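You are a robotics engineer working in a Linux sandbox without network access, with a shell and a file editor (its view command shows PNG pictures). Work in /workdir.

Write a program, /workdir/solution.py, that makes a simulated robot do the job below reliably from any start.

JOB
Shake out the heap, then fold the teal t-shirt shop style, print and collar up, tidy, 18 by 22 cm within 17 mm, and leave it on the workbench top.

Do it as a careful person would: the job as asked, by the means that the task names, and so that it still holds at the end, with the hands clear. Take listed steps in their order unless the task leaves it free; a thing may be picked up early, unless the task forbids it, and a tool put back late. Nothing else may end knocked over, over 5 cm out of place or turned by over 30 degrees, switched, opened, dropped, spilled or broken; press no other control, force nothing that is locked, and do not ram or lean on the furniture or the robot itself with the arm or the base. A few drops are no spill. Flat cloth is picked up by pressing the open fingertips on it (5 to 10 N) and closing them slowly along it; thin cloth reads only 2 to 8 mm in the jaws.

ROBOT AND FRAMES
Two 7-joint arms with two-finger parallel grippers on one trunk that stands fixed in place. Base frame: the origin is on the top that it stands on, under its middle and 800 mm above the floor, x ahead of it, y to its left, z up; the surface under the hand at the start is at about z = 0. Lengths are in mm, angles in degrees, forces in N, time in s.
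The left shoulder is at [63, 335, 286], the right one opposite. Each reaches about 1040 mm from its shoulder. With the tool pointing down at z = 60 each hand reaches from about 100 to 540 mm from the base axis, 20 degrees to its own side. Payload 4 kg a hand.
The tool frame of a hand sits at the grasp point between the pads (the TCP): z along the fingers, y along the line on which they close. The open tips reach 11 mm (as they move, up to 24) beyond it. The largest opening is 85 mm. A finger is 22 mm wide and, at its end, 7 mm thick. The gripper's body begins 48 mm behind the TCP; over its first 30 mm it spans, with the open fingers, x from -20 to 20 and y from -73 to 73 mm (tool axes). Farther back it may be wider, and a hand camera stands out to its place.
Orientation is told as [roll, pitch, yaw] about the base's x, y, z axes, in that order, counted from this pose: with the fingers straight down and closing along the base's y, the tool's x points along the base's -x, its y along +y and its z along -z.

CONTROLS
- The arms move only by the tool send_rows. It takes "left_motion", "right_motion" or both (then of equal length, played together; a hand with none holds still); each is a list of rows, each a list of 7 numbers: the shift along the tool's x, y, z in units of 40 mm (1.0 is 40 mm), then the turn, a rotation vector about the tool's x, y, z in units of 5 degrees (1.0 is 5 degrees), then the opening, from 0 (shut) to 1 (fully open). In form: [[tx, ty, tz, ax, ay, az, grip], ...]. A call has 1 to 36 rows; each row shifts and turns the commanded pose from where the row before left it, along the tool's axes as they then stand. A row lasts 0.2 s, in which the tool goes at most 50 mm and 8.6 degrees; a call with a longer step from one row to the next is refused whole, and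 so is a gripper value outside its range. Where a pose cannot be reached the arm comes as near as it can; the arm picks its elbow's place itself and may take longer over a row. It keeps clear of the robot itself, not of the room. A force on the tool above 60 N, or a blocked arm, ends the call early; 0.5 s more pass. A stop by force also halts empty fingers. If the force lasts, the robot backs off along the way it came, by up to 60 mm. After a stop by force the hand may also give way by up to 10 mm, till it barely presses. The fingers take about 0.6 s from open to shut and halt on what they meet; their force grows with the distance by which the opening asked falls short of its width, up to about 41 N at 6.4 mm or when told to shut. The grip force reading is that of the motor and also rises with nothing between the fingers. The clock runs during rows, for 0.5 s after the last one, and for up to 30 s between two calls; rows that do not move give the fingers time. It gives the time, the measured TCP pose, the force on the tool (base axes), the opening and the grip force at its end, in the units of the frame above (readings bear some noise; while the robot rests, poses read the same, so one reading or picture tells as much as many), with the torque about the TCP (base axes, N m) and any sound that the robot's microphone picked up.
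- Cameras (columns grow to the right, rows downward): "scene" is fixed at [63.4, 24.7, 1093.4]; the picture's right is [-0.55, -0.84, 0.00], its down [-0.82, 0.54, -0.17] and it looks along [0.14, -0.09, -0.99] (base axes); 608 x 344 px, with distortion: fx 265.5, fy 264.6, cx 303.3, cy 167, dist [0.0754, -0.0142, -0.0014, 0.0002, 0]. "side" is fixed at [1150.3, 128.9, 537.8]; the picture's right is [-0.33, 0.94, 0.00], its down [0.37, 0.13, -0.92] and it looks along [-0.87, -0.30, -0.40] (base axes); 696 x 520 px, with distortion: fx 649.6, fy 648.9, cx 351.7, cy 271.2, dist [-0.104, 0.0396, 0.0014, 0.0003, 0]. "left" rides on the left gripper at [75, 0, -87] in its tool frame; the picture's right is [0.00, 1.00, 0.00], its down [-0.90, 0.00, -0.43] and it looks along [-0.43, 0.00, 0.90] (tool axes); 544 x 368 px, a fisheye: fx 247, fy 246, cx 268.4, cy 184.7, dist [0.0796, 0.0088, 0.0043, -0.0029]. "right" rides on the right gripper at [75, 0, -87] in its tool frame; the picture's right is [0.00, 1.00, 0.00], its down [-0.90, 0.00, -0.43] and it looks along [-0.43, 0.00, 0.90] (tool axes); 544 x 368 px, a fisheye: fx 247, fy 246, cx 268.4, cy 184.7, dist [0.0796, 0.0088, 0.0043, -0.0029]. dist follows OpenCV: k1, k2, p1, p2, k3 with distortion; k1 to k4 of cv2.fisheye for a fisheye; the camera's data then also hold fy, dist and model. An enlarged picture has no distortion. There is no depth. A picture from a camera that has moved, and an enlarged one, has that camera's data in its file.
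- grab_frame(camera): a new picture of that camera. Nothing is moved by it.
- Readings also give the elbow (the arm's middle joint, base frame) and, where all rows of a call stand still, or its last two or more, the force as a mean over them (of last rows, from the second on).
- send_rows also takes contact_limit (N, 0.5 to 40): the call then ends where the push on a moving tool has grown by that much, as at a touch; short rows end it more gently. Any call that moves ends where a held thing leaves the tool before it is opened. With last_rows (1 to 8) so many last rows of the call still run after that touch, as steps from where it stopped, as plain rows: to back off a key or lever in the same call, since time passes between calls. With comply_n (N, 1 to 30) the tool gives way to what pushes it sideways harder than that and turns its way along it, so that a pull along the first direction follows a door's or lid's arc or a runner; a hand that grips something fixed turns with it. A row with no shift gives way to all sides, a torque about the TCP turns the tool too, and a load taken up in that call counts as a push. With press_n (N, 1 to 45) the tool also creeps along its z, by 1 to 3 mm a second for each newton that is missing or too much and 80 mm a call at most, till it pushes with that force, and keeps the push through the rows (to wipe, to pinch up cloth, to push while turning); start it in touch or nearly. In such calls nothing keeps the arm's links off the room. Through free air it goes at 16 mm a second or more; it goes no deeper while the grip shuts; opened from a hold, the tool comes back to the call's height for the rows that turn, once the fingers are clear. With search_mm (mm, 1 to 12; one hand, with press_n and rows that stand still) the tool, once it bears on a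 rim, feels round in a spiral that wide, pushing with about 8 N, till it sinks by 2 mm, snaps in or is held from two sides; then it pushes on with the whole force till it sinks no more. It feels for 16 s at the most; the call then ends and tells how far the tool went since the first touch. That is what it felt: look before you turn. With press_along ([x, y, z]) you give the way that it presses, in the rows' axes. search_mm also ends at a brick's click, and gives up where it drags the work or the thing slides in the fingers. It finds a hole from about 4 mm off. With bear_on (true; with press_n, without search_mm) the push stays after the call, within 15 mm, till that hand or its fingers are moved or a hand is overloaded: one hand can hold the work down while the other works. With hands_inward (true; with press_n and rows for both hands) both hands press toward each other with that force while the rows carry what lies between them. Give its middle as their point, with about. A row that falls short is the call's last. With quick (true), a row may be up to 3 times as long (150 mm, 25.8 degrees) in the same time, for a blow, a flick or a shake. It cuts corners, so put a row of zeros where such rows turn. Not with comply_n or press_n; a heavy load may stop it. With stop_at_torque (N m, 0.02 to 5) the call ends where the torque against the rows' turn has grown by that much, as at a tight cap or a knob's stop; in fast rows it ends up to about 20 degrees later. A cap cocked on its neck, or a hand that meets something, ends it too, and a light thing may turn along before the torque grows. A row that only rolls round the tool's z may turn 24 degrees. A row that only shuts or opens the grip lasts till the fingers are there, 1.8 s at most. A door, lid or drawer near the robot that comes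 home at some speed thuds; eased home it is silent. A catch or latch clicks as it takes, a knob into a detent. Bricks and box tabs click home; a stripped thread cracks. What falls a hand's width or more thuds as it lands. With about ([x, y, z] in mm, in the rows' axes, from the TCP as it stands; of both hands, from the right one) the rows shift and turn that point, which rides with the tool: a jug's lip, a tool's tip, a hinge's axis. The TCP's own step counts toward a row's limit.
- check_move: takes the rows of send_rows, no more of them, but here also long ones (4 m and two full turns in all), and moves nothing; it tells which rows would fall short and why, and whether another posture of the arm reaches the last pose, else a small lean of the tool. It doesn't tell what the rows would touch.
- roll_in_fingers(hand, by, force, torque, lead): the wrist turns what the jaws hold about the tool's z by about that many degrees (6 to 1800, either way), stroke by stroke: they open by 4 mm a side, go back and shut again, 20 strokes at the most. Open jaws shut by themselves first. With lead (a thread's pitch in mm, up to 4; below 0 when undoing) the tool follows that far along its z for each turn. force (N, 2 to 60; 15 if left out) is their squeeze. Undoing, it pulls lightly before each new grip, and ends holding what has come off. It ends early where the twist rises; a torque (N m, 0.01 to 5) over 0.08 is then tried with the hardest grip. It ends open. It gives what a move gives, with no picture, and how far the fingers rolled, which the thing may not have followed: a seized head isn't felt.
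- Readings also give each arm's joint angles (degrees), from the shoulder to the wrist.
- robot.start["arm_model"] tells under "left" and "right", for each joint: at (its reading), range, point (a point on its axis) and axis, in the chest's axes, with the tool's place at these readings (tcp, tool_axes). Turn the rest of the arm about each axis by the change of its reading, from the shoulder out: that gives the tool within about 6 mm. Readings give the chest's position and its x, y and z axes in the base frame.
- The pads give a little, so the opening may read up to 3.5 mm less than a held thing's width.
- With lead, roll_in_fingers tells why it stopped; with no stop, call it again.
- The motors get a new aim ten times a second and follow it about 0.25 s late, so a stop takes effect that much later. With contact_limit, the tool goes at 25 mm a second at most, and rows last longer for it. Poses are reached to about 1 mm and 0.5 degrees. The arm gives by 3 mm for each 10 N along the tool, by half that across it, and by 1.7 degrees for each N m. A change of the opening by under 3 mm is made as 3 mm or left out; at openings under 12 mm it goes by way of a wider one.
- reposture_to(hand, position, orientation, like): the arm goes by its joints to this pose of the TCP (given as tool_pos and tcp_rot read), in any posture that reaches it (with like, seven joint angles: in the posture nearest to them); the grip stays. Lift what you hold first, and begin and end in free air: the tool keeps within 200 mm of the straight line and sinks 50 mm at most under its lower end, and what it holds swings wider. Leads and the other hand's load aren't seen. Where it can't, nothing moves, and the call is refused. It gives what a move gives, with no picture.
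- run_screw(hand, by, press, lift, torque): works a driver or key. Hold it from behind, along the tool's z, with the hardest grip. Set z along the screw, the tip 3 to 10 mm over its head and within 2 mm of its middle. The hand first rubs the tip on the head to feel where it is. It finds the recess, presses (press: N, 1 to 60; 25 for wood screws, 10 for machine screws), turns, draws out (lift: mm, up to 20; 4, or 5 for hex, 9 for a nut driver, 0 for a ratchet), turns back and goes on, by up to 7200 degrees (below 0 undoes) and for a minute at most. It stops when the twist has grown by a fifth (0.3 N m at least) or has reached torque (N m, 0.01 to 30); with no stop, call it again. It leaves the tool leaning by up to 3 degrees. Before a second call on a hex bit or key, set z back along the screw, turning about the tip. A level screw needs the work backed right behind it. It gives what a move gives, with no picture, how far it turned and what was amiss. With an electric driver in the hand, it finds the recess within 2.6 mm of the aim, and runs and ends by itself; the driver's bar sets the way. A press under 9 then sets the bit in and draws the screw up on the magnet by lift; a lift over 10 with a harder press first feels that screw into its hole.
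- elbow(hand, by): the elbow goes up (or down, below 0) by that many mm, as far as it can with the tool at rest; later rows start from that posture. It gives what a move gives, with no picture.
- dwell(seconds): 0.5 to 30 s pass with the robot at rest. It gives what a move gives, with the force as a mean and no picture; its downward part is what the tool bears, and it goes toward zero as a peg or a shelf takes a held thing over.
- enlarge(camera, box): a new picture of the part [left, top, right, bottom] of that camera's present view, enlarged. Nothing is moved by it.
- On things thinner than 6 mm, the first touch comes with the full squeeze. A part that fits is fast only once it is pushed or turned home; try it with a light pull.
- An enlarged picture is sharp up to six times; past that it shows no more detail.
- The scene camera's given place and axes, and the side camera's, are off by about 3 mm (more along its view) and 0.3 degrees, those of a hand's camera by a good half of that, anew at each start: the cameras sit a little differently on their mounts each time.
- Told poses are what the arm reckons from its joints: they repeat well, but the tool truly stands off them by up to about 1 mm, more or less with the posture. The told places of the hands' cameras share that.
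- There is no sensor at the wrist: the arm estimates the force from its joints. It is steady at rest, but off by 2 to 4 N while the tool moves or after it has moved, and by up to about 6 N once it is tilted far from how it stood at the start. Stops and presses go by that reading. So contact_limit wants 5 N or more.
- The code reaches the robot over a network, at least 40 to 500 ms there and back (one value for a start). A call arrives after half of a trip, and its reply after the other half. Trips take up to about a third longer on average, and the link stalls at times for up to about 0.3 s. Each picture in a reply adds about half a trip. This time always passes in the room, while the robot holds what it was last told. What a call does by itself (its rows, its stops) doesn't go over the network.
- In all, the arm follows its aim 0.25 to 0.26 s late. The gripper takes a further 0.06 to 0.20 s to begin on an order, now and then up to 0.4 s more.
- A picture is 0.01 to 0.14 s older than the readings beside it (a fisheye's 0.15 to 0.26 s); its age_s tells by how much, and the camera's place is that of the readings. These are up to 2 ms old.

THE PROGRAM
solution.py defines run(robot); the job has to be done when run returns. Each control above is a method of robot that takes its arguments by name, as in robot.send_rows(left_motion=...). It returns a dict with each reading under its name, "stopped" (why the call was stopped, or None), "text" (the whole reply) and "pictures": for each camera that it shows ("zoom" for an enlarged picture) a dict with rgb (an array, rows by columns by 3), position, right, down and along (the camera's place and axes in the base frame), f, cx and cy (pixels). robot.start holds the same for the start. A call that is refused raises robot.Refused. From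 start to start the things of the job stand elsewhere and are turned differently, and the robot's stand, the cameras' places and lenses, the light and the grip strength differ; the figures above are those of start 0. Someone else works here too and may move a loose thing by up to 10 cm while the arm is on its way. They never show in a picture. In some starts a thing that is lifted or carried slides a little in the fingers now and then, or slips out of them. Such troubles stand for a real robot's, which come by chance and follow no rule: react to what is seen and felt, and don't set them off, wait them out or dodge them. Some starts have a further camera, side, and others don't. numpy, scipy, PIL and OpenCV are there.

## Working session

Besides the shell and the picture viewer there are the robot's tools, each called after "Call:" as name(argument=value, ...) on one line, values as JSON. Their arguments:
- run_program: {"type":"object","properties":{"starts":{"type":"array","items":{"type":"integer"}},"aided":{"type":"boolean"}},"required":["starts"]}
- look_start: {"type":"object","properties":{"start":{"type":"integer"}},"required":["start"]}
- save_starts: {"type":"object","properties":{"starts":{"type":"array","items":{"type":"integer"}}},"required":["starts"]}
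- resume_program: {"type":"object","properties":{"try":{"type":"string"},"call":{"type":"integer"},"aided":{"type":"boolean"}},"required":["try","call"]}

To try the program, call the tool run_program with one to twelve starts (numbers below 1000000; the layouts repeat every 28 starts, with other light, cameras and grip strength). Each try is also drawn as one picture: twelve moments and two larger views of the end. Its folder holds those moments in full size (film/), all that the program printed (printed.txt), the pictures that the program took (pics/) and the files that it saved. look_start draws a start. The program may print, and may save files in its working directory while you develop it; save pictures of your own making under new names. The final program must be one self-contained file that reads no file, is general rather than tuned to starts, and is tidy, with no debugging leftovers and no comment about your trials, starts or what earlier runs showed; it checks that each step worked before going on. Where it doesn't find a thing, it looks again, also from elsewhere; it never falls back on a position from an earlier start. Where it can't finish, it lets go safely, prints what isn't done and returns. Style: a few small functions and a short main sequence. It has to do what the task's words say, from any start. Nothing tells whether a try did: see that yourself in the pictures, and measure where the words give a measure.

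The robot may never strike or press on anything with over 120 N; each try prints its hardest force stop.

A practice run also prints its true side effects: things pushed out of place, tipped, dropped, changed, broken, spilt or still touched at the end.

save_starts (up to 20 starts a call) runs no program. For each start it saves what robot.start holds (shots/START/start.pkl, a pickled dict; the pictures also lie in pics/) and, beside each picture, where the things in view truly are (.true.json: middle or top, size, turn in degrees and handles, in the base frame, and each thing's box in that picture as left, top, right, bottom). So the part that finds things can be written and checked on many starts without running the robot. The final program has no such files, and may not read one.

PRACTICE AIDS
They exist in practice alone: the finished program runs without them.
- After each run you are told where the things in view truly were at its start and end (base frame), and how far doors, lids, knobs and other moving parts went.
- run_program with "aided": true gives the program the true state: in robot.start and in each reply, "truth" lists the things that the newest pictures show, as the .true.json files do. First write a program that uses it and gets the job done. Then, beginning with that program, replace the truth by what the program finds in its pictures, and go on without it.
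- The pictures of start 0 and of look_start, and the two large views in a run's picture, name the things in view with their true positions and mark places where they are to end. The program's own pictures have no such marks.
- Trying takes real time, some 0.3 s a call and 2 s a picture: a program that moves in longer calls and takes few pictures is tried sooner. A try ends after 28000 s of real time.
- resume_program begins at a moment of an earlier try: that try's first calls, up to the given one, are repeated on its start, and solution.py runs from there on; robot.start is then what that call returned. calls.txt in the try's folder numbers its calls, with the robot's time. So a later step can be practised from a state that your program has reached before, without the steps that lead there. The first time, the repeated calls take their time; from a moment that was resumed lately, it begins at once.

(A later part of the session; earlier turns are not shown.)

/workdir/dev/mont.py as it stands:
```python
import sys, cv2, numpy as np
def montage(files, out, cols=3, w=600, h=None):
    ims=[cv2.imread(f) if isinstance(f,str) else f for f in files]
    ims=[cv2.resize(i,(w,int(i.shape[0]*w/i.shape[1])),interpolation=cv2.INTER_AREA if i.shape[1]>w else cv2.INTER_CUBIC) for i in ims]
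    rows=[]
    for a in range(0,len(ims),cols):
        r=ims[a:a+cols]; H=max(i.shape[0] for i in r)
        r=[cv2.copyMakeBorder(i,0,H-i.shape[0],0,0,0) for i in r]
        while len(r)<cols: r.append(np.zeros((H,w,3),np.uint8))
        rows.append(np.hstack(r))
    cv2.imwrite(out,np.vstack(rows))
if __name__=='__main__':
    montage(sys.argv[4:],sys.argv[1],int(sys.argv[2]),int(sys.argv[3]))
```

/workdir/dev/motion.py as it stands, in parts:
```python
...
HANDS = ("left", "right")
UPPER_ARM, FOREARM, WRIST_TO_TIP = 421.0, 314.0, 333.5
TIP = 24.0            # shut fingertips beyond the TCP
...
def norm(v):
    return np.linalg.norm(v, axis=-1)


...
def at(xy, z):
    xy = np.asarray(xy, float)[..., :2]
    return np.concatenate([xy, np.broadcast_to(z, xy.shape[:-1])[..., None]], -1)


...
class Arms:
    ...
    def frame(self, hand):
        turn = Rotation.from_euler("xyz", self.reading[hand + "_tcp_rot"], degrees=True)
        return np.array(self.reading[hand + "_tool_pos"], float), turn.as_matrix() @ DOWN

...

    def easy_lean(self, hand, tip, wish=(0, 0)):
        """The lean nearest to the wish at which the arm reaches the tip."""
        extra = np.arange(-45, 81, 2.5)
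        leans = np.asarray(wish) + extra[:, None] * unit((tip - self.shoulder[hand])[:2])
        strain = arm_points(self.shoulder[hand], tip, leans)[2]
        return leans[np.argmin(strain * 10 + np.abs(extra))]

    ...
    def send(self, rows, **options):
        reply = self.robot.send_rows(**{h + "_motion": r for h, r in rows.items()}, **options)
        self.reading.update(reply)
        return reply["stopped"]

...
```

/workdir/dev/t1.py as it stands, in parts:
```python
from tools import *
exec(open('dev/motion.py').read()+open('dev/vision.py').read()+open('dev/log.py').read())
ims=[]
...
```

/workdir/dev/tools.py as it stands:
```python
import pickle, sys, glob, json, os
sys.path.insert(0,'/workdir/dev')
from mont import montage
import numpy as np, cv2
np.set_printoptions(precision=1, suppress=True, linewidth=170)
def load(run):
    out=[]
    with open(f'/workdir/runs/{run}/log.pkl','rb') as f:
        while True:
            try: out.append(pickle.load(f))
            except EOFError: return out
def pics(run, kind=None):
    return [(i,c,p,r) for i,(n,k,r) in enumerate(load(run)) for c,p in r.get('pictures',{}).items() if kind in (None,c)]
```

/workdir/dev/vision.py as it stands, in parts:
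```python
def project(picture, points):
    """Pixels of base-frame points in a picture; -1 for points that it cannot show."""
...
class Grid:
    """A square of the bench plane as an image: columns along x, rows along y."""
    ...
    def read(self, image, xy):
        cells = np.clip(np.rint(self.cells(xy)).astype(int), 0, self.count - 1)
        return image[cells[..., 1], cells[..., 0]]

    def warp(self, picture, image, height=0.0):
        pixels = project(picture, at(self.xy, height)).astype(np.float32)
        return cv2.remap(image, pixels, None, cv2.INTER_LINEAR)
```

```bash
cd /workdir; grep -E "^#|^     r |hardest" runs/005_start19/log.txt | grep -v -E "grab|enlarge" | sed -e 's/STOP=stopped.*//' -e 's/F=.*w=/w=/' -e 's/real=[0-9]* //' -e 's/send_rows//' | cut -c1-200 | tr -d '\n' | sed 's/#/\n#/g' | sed -n '1,27p'; grep -c hardest runs/005_*/log.txt
```

```text
#1  t=5.5 left_motion=23 right_motion=23     r p=[480.3, -299.7, 244.7] r=[0.2, -0.1, 169.9] w=85.1 g=0.1 q=[-140, -28, -123, 94, -24, 72, 12]
#2  t=9.4 right_motion=15     r p=[589.6, -326.6, 38.5] r=[0.0, 0.0, -107.3] w=44.5 g=0.2 q=[-160, -53, -141, 87, -38, 54, 104]
#3  t=11.0 right_motion=6 contact_limit=6      r p=[589.5, -326.1, 32.6] r=[-0.1, 0.1, -107.2] w=44.8 g=0.3 q=[-160, -53, -141, 87, -39, 53, 104]
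#4  t=13.8 right_motion=6     r p=[589.2, -325.7, 34.6] r=[-0.2, 0.4, -107.1] w=3.5 g=21.1 q=[-161, -53, -141, 87, -39, 54, 105]
#5  t=18.5 right_motion=15     r p=[432.6, -310.9, 621.3] r=[21.5, 7.2, -105.9] w=3.5 g=21.1 q=[-133, -4, -123, 47, -8, 108, 78]
#6  t=21.6 right_motion=6 quick=True     r p=[433.0, -310.7, 622.5] r=[21.5, 7.2, -105.9] w=3.5 g=21.3 q=[-134, -4, -124, 47, -8, 108, 78]
#7  t=26.8 right_motion=21     r p=[167.4, -39.2, 37.2] r=[0.2, 0.0, -107.3] w=3.5 g=20.3 q=[-96, -33, -155, 131, -36, 22, 44]
#8  t=32.5 right_motion=21      r p=[332.6, -556.8, 267.2] r=[0.4, -1.1, -107.2] w=39.7 g=0.1 q=[-96, 34, -88, 103, 36, 78, 72]     the right upper arm leant on something, up to 63 N | hardest press of base, trunk or arm so far: 62 N | stops so far: 1 | stopped in row 21 (right hand): the arm was blocked (upper arm on somethi
#10  t=38.4 left_motion=19 right_motion=19     r p=[421.8, -271.8, 38.0] r=[-0.1, 0.1, -135.4] w=42.9 g=0.4 q=[-21, 43, -42, 120, 50, 36, -13]     hardest press of base, trunk or arm so far: 62 N | stops so far: 1
#11  t=40.1 left_motion=6 contact_limit=6      hardest press of base, trunk or arm so far: 62 N | stops so far: 1 | stopped in row 4 (left hand): the force on the tool changed by as much as was asked; the commanded pose now lies on the row's 
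#12  t=41.6 right_motion=6 contact_limit=6      r p=[422.3, -271.8, 31.5] r=[-0.2, 0.0, -135.3] w=42.9 g=1.1 q=[-20, 44, -41, 120, 51, 36, -13]     hardest press of base, trunk or arm so far: 62 N | stops so far: 1 | stopped in row 4 (right hand): the force on the tool changed by as much as was asked; the commanded pose now lies on the row's
#13  t=45.2 left_motion=6 right_motion=6     r p=[421.3, -271.7, 34.2] r=[0.0, 0.3, -135.4] w=4.0 g=25.5 q=[-20, 43, -42, 121, 51, 35, -13]     hardest press of base, trunk or arm so far: 62 N | stops so far: 1
#14  t=48.1 left_motion=9 right_motion=9     r p=[320.5, -337.2, 363.2] r=[-5.4, -5.5, -134.7] w=4.0 g=25.8 q=[-84, 9, -92, 96, 8, 92, 36]     hardest press of base, trunk or arm so far: 62 N | stops so far: 1
#15  t=50.2 left_motion=22 right_motion=22 contact_limit=5      r p=[335.0, -351.0, 364.1] r=[-5.6, -5.5, -134.6] w=4.0 g=26.1 q=[-75, 12, -85, 94, 11, 92, 35]     hardest press of base, trunk or arm so far: 62 N | stops so far: 1 | stopped in row 4 (left hand): the force on the tool changed by as much as was asked; the commanded pose now lies on the row's 
#17  t=52.0 left_motion=1 right_motion=1     r p=[326.7, -347.9, 404.3] r=[-3.7, -3.2, -134.7] w=4.0 g=25.8 q=[-93, 11, -102, 90, 10, 97, 36]     hardest press of base, trunk or arm so far: 62 N | stops so far: 1
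#18  t=53.7 left_motion=4 right_motion=4 quick=True     r p=[327.0, -347.0, 403.4] r=[-3.7, -3.2, -134.7] w=4.0 g=25.5 q=[-93, 11, -102, 90, 9, 97, 37]     hardest press of base, trunk or arm so far: 62 N | stops so far: 1
#20  t=58.8 left_motion=19 right_motion=19     r p=[537.3, -134.5, 32.4] r=[-0.1, -0.3, -134.8] w=4.0 g=25.6 q=[-2, 56, -43, 90, 44, 53, -11]     hardest press of base, trunk or arm so far: 62 N | stops so far: 1
#22  t=64.7 left_motion=19 right_motion=19     r p=[348.2, -620.7, 272.3] r=[0.1, 0.4, -134.7] w=40.0 g=0.1 q=[-90, 30, -69, 93, 29, 76, 62]     hardest press of base, trunk or arm so far: 62 N | stops so far: 1
#25  t=71.8 left_motion=22 right_motion=22     r p=[207.3, -103.8, 37.8] r=[-0.2, -5.1, -89.3] w=43.2 g=0.2 q=[-103, -33, -150, 134, -32, 24, 70]     hardest press of base, trunk or arm so far: 62 N | stops so far: 1
#26  t=73.7 left_motion=6 contact_limit=6      hardest press of base, trunk or arm so far: 62 N | stops so far: 1 | stopped in row 5 (left hand): the force on the tool changed by as much as was asked; the commanded pose now lies on the row's 
#27  t=75.5 right_motion=6 contact_limit=6      r p=[207.4, -103.6, 28.9] r=[-0.1, -5.1, -89.3] w=43.2 g=0.1 q=[-104, -34, -152, 134, -34, 22, 71]     hardest press of base, trunk or arm so far: 62 N | stops so far: 1 | stopped in row 4 (right hand): the force on the tool changed by as much as was asked; the commanded pose now lies on the row's
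#28  t=87.7 left_motion=6 right_motion=6     r p=[207.8, -103.8, 32.0] r=[-0.1, -4.8, -89.3] w=8.0 g=7.0 q=[-104, -34, -152, 135, -34, 22, 71]     hardest press of base, trunk or arm so far: 62 N | stops so far: 1
#29  t=91.9 left_motion=16 right_motion=16     r p=[535.3, -85.6, 463.0] r=[3.5, -6.6, -3.3] w=7.2 g=3.8 q=[-142, -31, -145, 39, -20, 106, 162]     hardest press of base, trunk or arm so far: 62 N | stops so far: 1
#30  t=94.0 left_motion=25 right_motion=25 contact_limit=5      r p=[548.9, -98.3, 462.6] r=[3.7, -6.4, -3.4] w=7.2 g=3.8 q=[-145, -32, -144, 37, -22, 107, 164]     hardest press of base, trunk or arm so far: 62 N | stops so far: 1 | stopped in row 4 (left hand): the force on the tool changed by as much as was asked; the commanded pose now lies on the row's 
#32  t=95.5 left_motion=1 right_motion=1     r p=[541.5, -96.0, 503.2] r=[6.0, -11.0, -3.8] w=6.7 g=3.7 q=[-143, -29, -143, 36, -22, 107, 162]     hardest press of base, trunk or arm so far: 62 N | stops so far: 1
#33  t=97.5 left_motion=4 right_motion=4 quick=True     r p=[541.8, -95.7, 503.7] r=[6.0, -11.1, -3.8] w=6.7 g=3.7 q=[-143, -29, -142, 35, -23, 107, 163]     hardest press of base, trunk or arm so far: 62 N | stops so far: 1
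runs/005_start0/log.txt:0
runs/005_start12/log.txt:1
runs/005_start13/log.txt:0
runs/005_start19/log.txt:21
runs/005_start3/log.txt:0
runs/005_start5/log.txt:0
```

```bash
cd /workdir; grep hardest runs/005_start12/log.txt | cut -c1-300; grep -B3 hardest runs/005_start12/log.txt | head -3 | cut -c1-200;  python3 - <<'E'
import pickle, numpy as np
for s in range(32):
    r=pickle.load(open(f'shots/{s}/start.pkl','rb'))
    print(s, [round(x) for x in r['left_joint angles']], [round(x) for x in r['right_joint angles']], 'side' in r['pictures'])
E
```

```text
     the right upper arm leant on something, up to 80 N | hardest press of base, trunk or arm so far: 77 N | stops so far: 1 | stopped in row 14 (right hand): the arm was blocked (upper arm on something outside); the commanded pose is now the measured one
#37 send_rows t=99.4 real=608 left_motion=20 right_motion=20 STOP=stopped in row 14 (right hand): the arm was blocked (upper arm on something outside); the commanded pose is now the measured one
     l p=[232.4, 27.7, 208.8] r=[-0.1, -0.3, -99.4] F=[0.9, 1.6, -1.3] w=39.7 g=0.1 q=[77, 12, 21, 113, -6, 55, -134]
     r p=[345.1, -511.1, 217.8] r=[-1.1, 1.7, 13.1] F=[0.6, -0.1, 0.5] w=40.0 g=0.0 q=[-86, 42, -91, 111, 45, 77, 174]
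0 [33, 42, -6, 48, 4, 90, 142] [28, 35, 65, 85, -32, 80, -142] True
1 [40, 48, 4, 33, -3, 100, 142] [-13, 25, 28, 86, -12, 72, -138] True
2 [122, -42, 76, 95, 41, 96, 134] [46, 23, 0, 91, 0, 66, 135] True
3 [27, 40, -16, 47, 10, 94, 141] [33, 28, 65, 83, -25, 85, -149] True
4 [0, 22, -37, 92, 14, 70, 139] [-42, 39, -85, 91, 39, 86, 135] True
5 [24, 38, -18, 50, 11, 93, 142] [42, 27, 81, 100, -27, 77, -136] True
6 [-6, 20, 34, 91, -12, 72, -138] [48, 25, -1, 82, 0, 73, 131] True
7 [6, 22, -34, 85, 13, 76, 139] [33, 28, 68, 79, -26, 90, -147] True
8 [-32, 25, 12, 82, -5, 74, -135] [50, 22, 3, 80, -1, 78, 134] True
9 [-14, 16, 26, 91, -7, 75, -139] [50, 28, 0, 82, 0, 70, 129] True
10 [12, 35, -29, 65, 16, 84, 142] [-42, 37, -84, 90, 37, 86, 136] True
11 [6, 24, -34, 90, 14, 70, 138] [-33, 36, -69, 95, 35, 74, 137] True
12 [21, 36, -19, 55, 11, 91, 144] [31, 28, 65, 81, -25, 87, -147] True
13 [27, 41, -16, 52, 11, 88, 140] [32, 29, 64, 97, -27, 72, -142] True
14 [28, 24, 60, 100, -23, 69, -142] [19, 26, -23, 82, 10, 74, 138] True
15 [-1, 24, -40, 92, 16, 70, 137] [117, -31, 72, 103, 30, 88, 131] True
16 [-22, 24, 26, 83, -10, 76, -131] [47, 23, 0, 81, 0, 76, 132] True
17 [-34, 23, 9, 86, -4, 72, -137] [48, 25, 1, 87, 0, 68, 133] True
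18 [9, 24, -31, 86, 13, 73, 138] [-48, 32, -85, 89, 32, 88, 143] True
19 [22, 37, -19, 56, 12, 88, 143] [-130, -46, -72, 101, -43, 95, -120] True
20 [27, 22, -24, 89, 9, 71, 127] [29, 22, 63, 98, -20, 73, -141] True
21 [-6, 25, 38, 76, -15, 84, -136] [47, 22, 0, 75, 0, 83, 132] True
22 [16, 24, -23, 82, 9, 76, 140] [-34, 37, -78, 87, 36, 85, 136] True
23 [6, 22, -36, 80, 13, 82, 139] [-33, 33, -74, 83, 31, 87, 140] True
24 [3, 22, -38, 85, 14, 77, 138] [37, 31, 66, 85, -28, 83, -151] True
25 [-30, 26, 15, 83, -7, 72, -133] [49, 24, 1, 74, 0, 82, 132] True
26 [1, 20, -38, 84, 12, 80, 141] [25, 35, 64, 77, -31, 86, -143] True
27 [21, 28, -21, 83, 10, 71, 137] [-35, 36, -77, 86, 34, 86, 137] True
28 [31, 26, -24, 87, 11, 69, 123] [-8, 31, 34, 78, -18, 76, -137] True
29 [40, 29, -17, 80, 9, 72, 122] [-1, 24, 38, 82, -15, 79, -141] True
30 [23, 35, 55, 85, -29, 76, -145] [46, 23, 0, 88, 0, 69, 134] True
31 [17, 35, -25, 56, 14, 91, 143] [24, 14, 56, 94, -12, 79, -146] True
```

```bash
cd /workdir
cat >> dev/vision.py <<'E'


def grow(mask, cells):
    """Dilates a mask, or erodes it where cells is below zero."""
    disc = cv2.getStructuringElement(cv2.MORPH_ELLIPSE, (2 * abs(cells) + 1,) * 2)
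    return (cv2.dilate if cells > 0 else cv2.erode)(mask.astype(np.uint8), disc) > 0


def largest_part(mask):
    """The largest connected part of a mask, with its holes filled."""
    contours = cv2.findContours(mask.astype(np.uint8), cv2.RETR_EXTERNAL, cv2.CHAIN_APPROX_NONE)[0]
    part = np.zeros(mask.shape, np.uint8)
    if contours:
        cv2.drawContours(part, [max(contours, key=cv2.contourArea)], -1, 1, -1)
    return part > 0


def is_teal(rgb):
    red, green, blue = np.moveaxis(rgb.astype(np.float32), -1, 0)
    return (green - red > 0.12 * (green + red) + 4) & (np.abs(green - blue) < 0.14 * (green + blue) + 2)


def clear_pixels(picture, bodies):
    """Where a picture shows the room, not the robot (given as spheres) or the lens's rim."""
    rows, columns = picture["rgb"].shape[:2]
    clear = np.zeros((rows, columns), np.uint8)
    clear[2:-2, 2:-2] = 1
    depths = (bodies[:, :3] - picture["position"]) @ picture["along"]
    for (column, row), depth, radius in zip(project(picture, bodies[:, :3]), depths, bodies[:, 3]):
        if depth > 130 and (column, row) != (-1, -1):
            cv2.circle(clear, (int(column), int(row)), int(picture["f"] * radius / depth), 0, -1)
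    if picture.get("model") == "fisheye":
        row, column = np.mgrid[:rows, :columns]
        right, down = (column - picture["cx"]) / picture["f"], (row - picture["cy"]) / picture["f"]
        fingers = (down > 0.1) & ((np.abs(right) > 0.28) | (down > 0.52))
        clear[fingers | (np.hypot(right, down) > 1.15)] = 0
    return clear


class View:
    """Some pictures of the same moment, and the robot's body as it stood then."""

    def __init__(self, pictures, bodies):
        self.pictures = [(p, clear_pixels(p, bodies)) for p in pictures]

    def layers(self, grid, height=0.0):
        for picture, clear in self.pictures:
            yield grid.warp(picture, picture["rgb"], height), grid.warp(picture, clear, height) > 0


class Bench:
    """The map of bare bench top, grown from pictures."""

    def __init__(self):
        self.grid = Grid((200, 0), 2400, 6)
        self.free = np.zeros((self.grid.count,) * 2, bool)
        self.room = np.full(self.free.shape, -100.0)

    def find_cloth(self, view):
        """The middle of the largest teal patch, or None."""
        teal = np.any([is_teal(rgb) for rgb, _ in view.layers(self.grid, 20)], 0)
        patch = largest_part(grow(grow(teal, -2), 2))
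        return self.grid.xy[patch].mean(0) if patch.sum() * self.grid.cell ** 2 > 8000 else None

    def add(self, view, cloth_middle):
        near = norm(self.grid.xy - cloth_middle) < 330
        for rgb, seen in view.layers(self.grid):
            teal = is_teal(rgb) & near
            colour = np.log(cv2.GaussianBlur(rgb.astype(np.float32), (0, 0), 0.8) + 8)
            light, tint = colour.mean(-1), colour - colour.mean(-1, keepdims=True)
            slope = np.hypot(*(cv2.Sobel(light, -1, *d) for d in ((1, 0), (0, 1)))) / 8
            smooth = grow(seen, -2) & (slope < 0.025) & ~teal
            seeds = smooth & (self.free | grow(largest_part(teal), 10))
            if seeds.sum() < 150:
                continue
            alike = (norm(tint - np.median(tint[seeds], 0)) < 0.08) & (np.abs(light - np.median(light[seeds])) < 0.42)
            bare = grow(grow(smooth & alike, -2), 2)
            labels = cv2.connectedComponents(bare.astype(np.uint8), connectivity=4)[1]
            rooted = np.bincount(labels[seeds & bare], minlength=labels.max() + 1) > 40
            self.free |= grow(rooted[labels], 1) | (grow(teal, 3) & grow(self.free | rooted[labels], 25))
        self.free = grow(grow(self.free, 3), -3)
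        inside, outside = (cv2.distanceTransform(m.astype(np.uint8), cv2.DIST_L2, 5) for m in (self.free, ~self.free))
        self.room = (inside - outside) * self.grid.cell
E
python3 - <<'E'
s=open('/workdir/dev/motion.py').read()
s=s.replace('''    def easy_lean(self''','''    def bodies(self):
        """The robot as spheres (x, y, z, radius)."""
        links = [((0, 0, 0), (0, 0, 90), 60), ((0, 0, 90), (0, 0, 1000), 32)]
        for hand in HANDS:
            tcp, axes = self.frame(hand)
            shoulder, elbow = self.shoulder[hand], self.reading[hand + "_elbow"]
            wrist = tcp - (WRIST_TO_TIP - TIP) * axes[:, 2]
            links += [(at(shoulder, 0), shoulder, 56), (shoulder, elbow, 66), (elbow, wrist, 66), (wrist, tcp, 72)]
        return np.array([[*p, radius] for a, b, radius in links for p in np.linspace(a, b, 24)])

    def easy_lean(self''')
open('/workdir/dev/motion.py','w').write(s)
E
cat > dev/t2.py <<'E'
from tools import *
import time
exec(open('dev/motion.py').read()+open('dev/vision.py').read()+open('dev/log.py').read())
class R: pass
ims=[]
for s in [0,1,2,3,4,6,7,8,9,12,14,16,17,19,22,23,25,26,27,29]:
    r=R(); r.start=pickle.load(open(f'shots/{s}/start.pkl','rb')); a=Arms(r)
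    t0=time.time()
    v=View([r.start['pictures'][c] for c in ('scene','left','right')],a.bodies())
    b=Bench(); c=b.find_cloth(View([r.start['pictures']['scene']],a.bodies())); b.add(v,c)
    T=[t for f in glob.glob(f'shots/{s}/pics/*.true.json') for t in json.load(open(f))['things']]
    print(s,c-[t for t in T if 'shirt' in t['name']][0]['centre'][:2],round(time.time()-t0,2),end='; ')
    im=next(v.layers(b.grid))[0][...,::-1].copy()
    cs=cv2.findContours(b.free.astype(np.uint8),cv2.RETR_LIST,cv2.CHAIN_APPROX_NONE)[0]
    im[b.free]=(im[b.free]*[0.6,1,0.6]).astype(np.uint8)
    cv2.drawContours(im,cs,-1,(0,0,255),1)
    im=im[30:370,60:320][::-1].copy(); cv2.putText(im,str(s),(5,25),0,0.8,(0,255,255),2); ims.append(im)
montage(ims,'v/a.png',7,260)
E
python3 dev/t2.py
```

```text
0 [-3.9  0.6] 0.48; 1 [2.3 6.2] 0.41; 2 [0.2 8.7] 0.43; 3 [-5.7 -0.1] 0.47; 4 [-9.8  4.1] 0.46; 6 [ 7.4 -7.1] 0.47; 7 [ 2.9 -0.9] 0.44; 8 [0.1 1.8] 0.47; 9 [ 2.2 -2.1] 0.46; 12 [-11.9  -0.1] 0.36; 14 [ 1.5 14.1] 0.41; 16 [-2.9 -4.2] 0.45; 17 [-0.2 -7.7] 0.41; 19 [-5.3 -4.6] 0.39; 22 [-5.7  0.9] 0.46; 23 [2.3 0.4] 0.46; 25 [ 7.4 -0.3] 0.4; 26 [4.8 9.7] 0.41; 27 [-3.8  7.7] 0.42; 29 [ 6.9 -1.9] 0.46; 
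```

View /workdir/v/a.png

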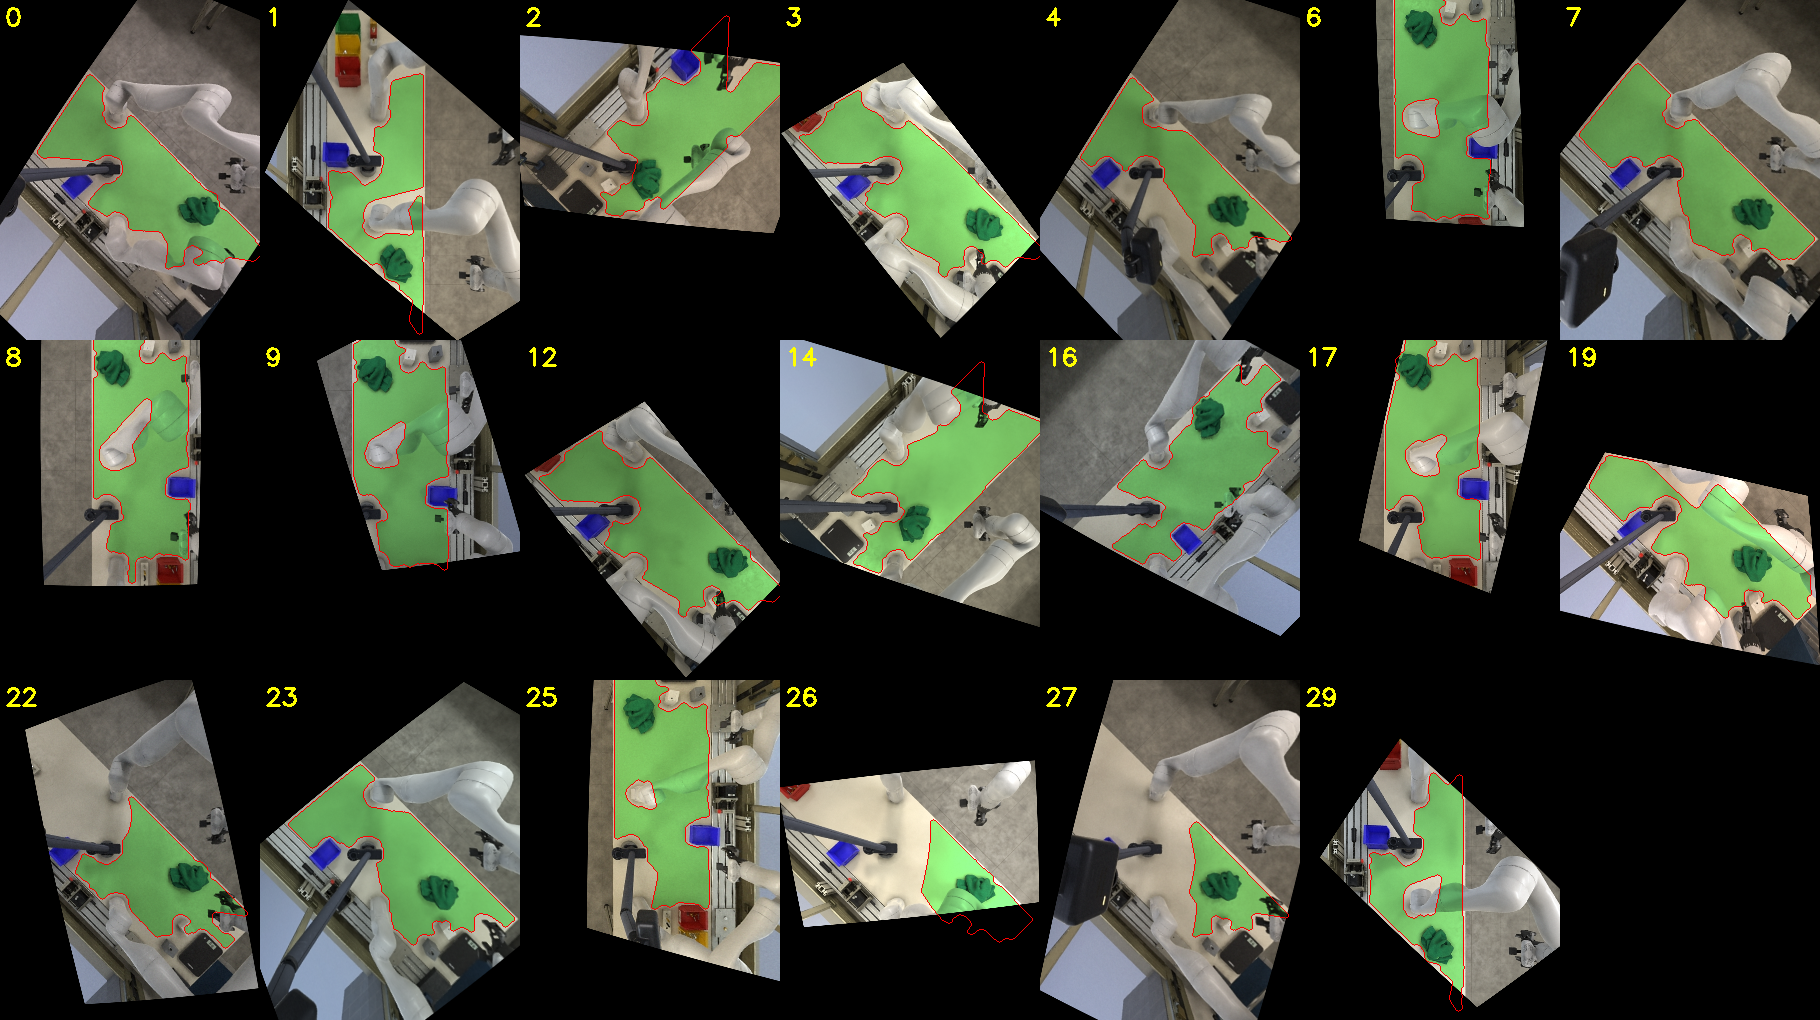

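```bash
cd /workdir && ls dev runs && cat dev/motion.py
```

```text
dev:
base.py
e1.py
e2.py
e3.py
log.py
m0.py
m1.py
mont.py
motion.py
t1.py
t2.py
tools.py
vision.py

runs:
003_start0
004_start0
004_start12
004_start3
004_start5
005_start0
005_start12
005_start13
005_start19
005_start3
005_start5
import numpy as np
import cv2
from scipy.spatial.transform import Rotation

HANDS = ("left", "right")
UPPER_ARM, FOREARM, WRIST_TO_TIP = 421.0, 314.0, 333.5
TIP = 24.0            # shut fingertips beyond the TCP
OPEN = 85.0
DOWN = np.diag([-1.0, 1.0, -1.0])


def unit(v):
    v = np.asarray(v, float)
    return v / np.maximum(np.linalg.norm(v, axis=-1, keepdims=True), 1e-9)


def norm(v):
    return np.linalg.norm(v, axis=-1)


def heading(v):
    return np.degrees(np.arctan2(v[..., 1], v[..., 0]))


def toward(angle):
    return np.stack([np.cos(np.radians(angle)), np.sin(np.radians(angle))], -1)


def across(v):
    return np.stack([-v[..., 1], v[..., 0]], -1)


def wrap(angle, period=360):
    return (angle + period / 2) % period - period / 2


def at(xy, z):
    xy = np.asarray(xy, float)[..., :2]
    return np.concatenate([xy, np.broadcast_to(z, xy.shape[:-1])[..., None]], -1)


def pose(tip, yaw, lean=(0, 0), opening=0):
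    """Fingertip place, yaw, the way the fingers lean (degrees, as a level vector), opening."""
    return np.array([*tip, yaw, *lean, opening], float)


def axes_of(p):
    lean = Rotation.from_rotvec([p[5], -p[4], 0], degrees=True)
    return (lean * Rotation.from_euler("z", p[3], degrees=True)).as_matrix() @ DOWN


def finger_axis(lean):
    angle = np.radians(norm(lean))
    return at(unit(lean) * np.sin(angle)[..., None], -np.cos(angle))


def arm_points(shoulder, tip, lean):
    """Elbow, wrist and strain (0 where the pose is comfortable) of an elbow-up arm."""
    axis = finger_axis(lean)
    wrist = tip - WRIST_TO_TIP * axis
    span = norm(wrist - shoulder)
    ahead = unit(wrist - shoulder)
    along = np.clip((UPPER_ARM ** 2 + span ** 2 - FOREARM ** 2) / (2 * span), -UPPER_ARM, UPPER_ARM)
    up = unit([0, 0, 1] - ahead[..., 2:] * ahead)
    elbow = shoulder + ahead * along[..., None] + up * np.sqrt(UPPER_ARM ** 2 - along ** 2)[..., None]
    bend = np.degrees(np.arccos(np.clip((unit(wrist - elbow) * axis).sum(-1), -1, 1)))
    radius = norm((wrist - shoulder)[..., :2])
    strain = (np.maximum(span - 705, 0) + np.maximum(290 - radius, 0) + 5 * np.maximum(bend - 106, 0))
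    return elbow, wrist, strain


class Arms:
    def __init__(self, robot):
        self.robot = robot
        self.reading = dict(robot.start)
        chest = np.array(robot.start["chest position"])
        model = robot.start["arm_model"]
        self.shoulder = {h: at(model[h]["point"][0], 0) + chest for h in HANDS}
        self.wrist_sign = {h: np.sign(np.dot(model[h]["axis"][6], model[h]["tool_axes"][2])) for h in HANDS}
        self.opening = {h: self.reading[h + "_gripper_width"] for h in HANDS}

    def frame(self, hand):
        turn = Rotation.from_euler("xyz", self.reading[hand + "_tcp_rot"], degrees=True)
        return np.array(self.reading[hand + "_tool_pos"], float), turn.as_matrix() @ DOWN

    def bearing(self, hand, xy):
        return heading(np.asarray(xy)[..., :2] - self.shoulder[hand][:2])

    def now(self, hand):
        tcp, axes = self.frame(hand)
        lean = unit(axes[:2, 2]) * np.degrees(np.arccos(np.clip(-axes[2, 2], -1, 1)))
        upright = Rotation.from_rotvec([-lean[1], lean[0], 0], degrees=True).as_matrix() @ axes
        by_joint = self.bearing(hand, tcp) + 180 - self.wrist_sign[hand] * self.reading[hand + "_joint angles"][6]
        yaw = by_joint + wrap(heading(-upright[:, 0]) - by_joint)
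        return pose(tcp + TIP * axes[:, 2], yaw, lean, min(self.opening[hand], OPEN))

    def bodies(self):
        """The robot as spheres (x, y, z, radius)."""
        links = [((0, 0, 0), (0, 0, 90), 60), ((0, 0, 90), (0, 0, 1000), 32)]
        for hand in HANDS:
            tcp, axes = self.frame(hand)
            shoulder, elbow = self.shoulder[hand], self.reading[hand + "_elbow"]
            wrist = tcp - (WRIST_TO_TIP - TIP) * axes[:, 2]
            links += [(at(shoulder, 0), shoulder, 56), (shoulder, elbow, 66), (elbow, wrist, 66), (wrist, tcp, 72)]
        return np.array([[*p, radius] for a, b, radius in links for p in np.linspace(a, b, 24)])

    def easy_lean(self, hand, tip, wish=(0, 0)):
        """The lean nearest to the wish at which the arm reaches the tip."""
        extra = np.arange(-45, 81, 2.5)
        leans = np.asarray(wish) + extra[:, None] * unit((tip - self.shoulder[hand])[:2])
        strain = arm_points(self.shoulder[hand], tip, leans)[2]
        return leans[np.argmin(strain * 10 + np.abs(extra))]

    def reach(self, hand, tip, yaw=None, wish=(0, 0), opening=None):
        tip = np.asarray(tip, float)
        return pose(tip, self.now(hand)[3] if yaw is None else yaw, self.easy_lean(hand, tip, wish),
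                    self.opening[hand] if opening is None else opening)

    def send(self, rows, **options):
        reply = self.robot.send_rows(**{h + "_motion": r for h, r in rows.items()}, **options)
        self.reading.update(reply)
        return reply["stopped"]

    def rows(self, hand, poses):
        tcp, axes = self.frame(hand)
        rows = []
        for p in poses:
            new_axes = axes_of(p)
            new_tcp = p[:3] - TIP * new_axes[:, 2]
            turn = Rotation.from_matrix(axes.T @ new_axes).as_rotvec(degrees=True)
            rows.append([float(v) for v in (*(axes.T @ (new_tcp - tcp) / 40), *(turn / 5), np.clip(p[6] / OPEN, 0, 1))])
            tcp, axes = new_tcp, new_axes
        return rows

    def follow(self, ways, step=44.0, **options):
        """Takes each hand through its list of poses, all hands in time with each other."""
        legs = max(map(len, ways.values()))
        ways = {h: [self.now(h)] + list(w) + [w[-1]] * (legs - len(w)) for h, w in ways.items()}
        paths = {h: [] for h in ways}
        for i in range(legs):
            moves = [w[i + 1] - w[i] for w in ways.values()]
            count = max(max(norm(m[:3]) / step, np.hypot(m[3], norm(m[4:6])) / 7.5, 1) for m in moves)
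            for h, w in ways.items():
                paths[h] += list(np.linspace(w[i], w[i + 1], int(np.ceil(count)) + 1)[1:])
        for first in range(0, len(next(iter(paths.values()))), 36):
            parts = {h: p[first:first + 36] for h, p in paths.items()}
            self.opening.update({h: p[-1][6] for h, p in parts.items()})
            stopped = self.send({h: self.rows(h, p) for h, p in parts.items()}, **options)
            if stopped:
                return stopped
        return None

    def jaw_yaw(self, hand, xy, closing):
        """The yaw that closes the jaws along a direction, well inside the wrist's range."""
        middle = self.bearing(hand, xy) + 180
        return middle + wrap(heading(closing) - 90 - middle, 180)
```

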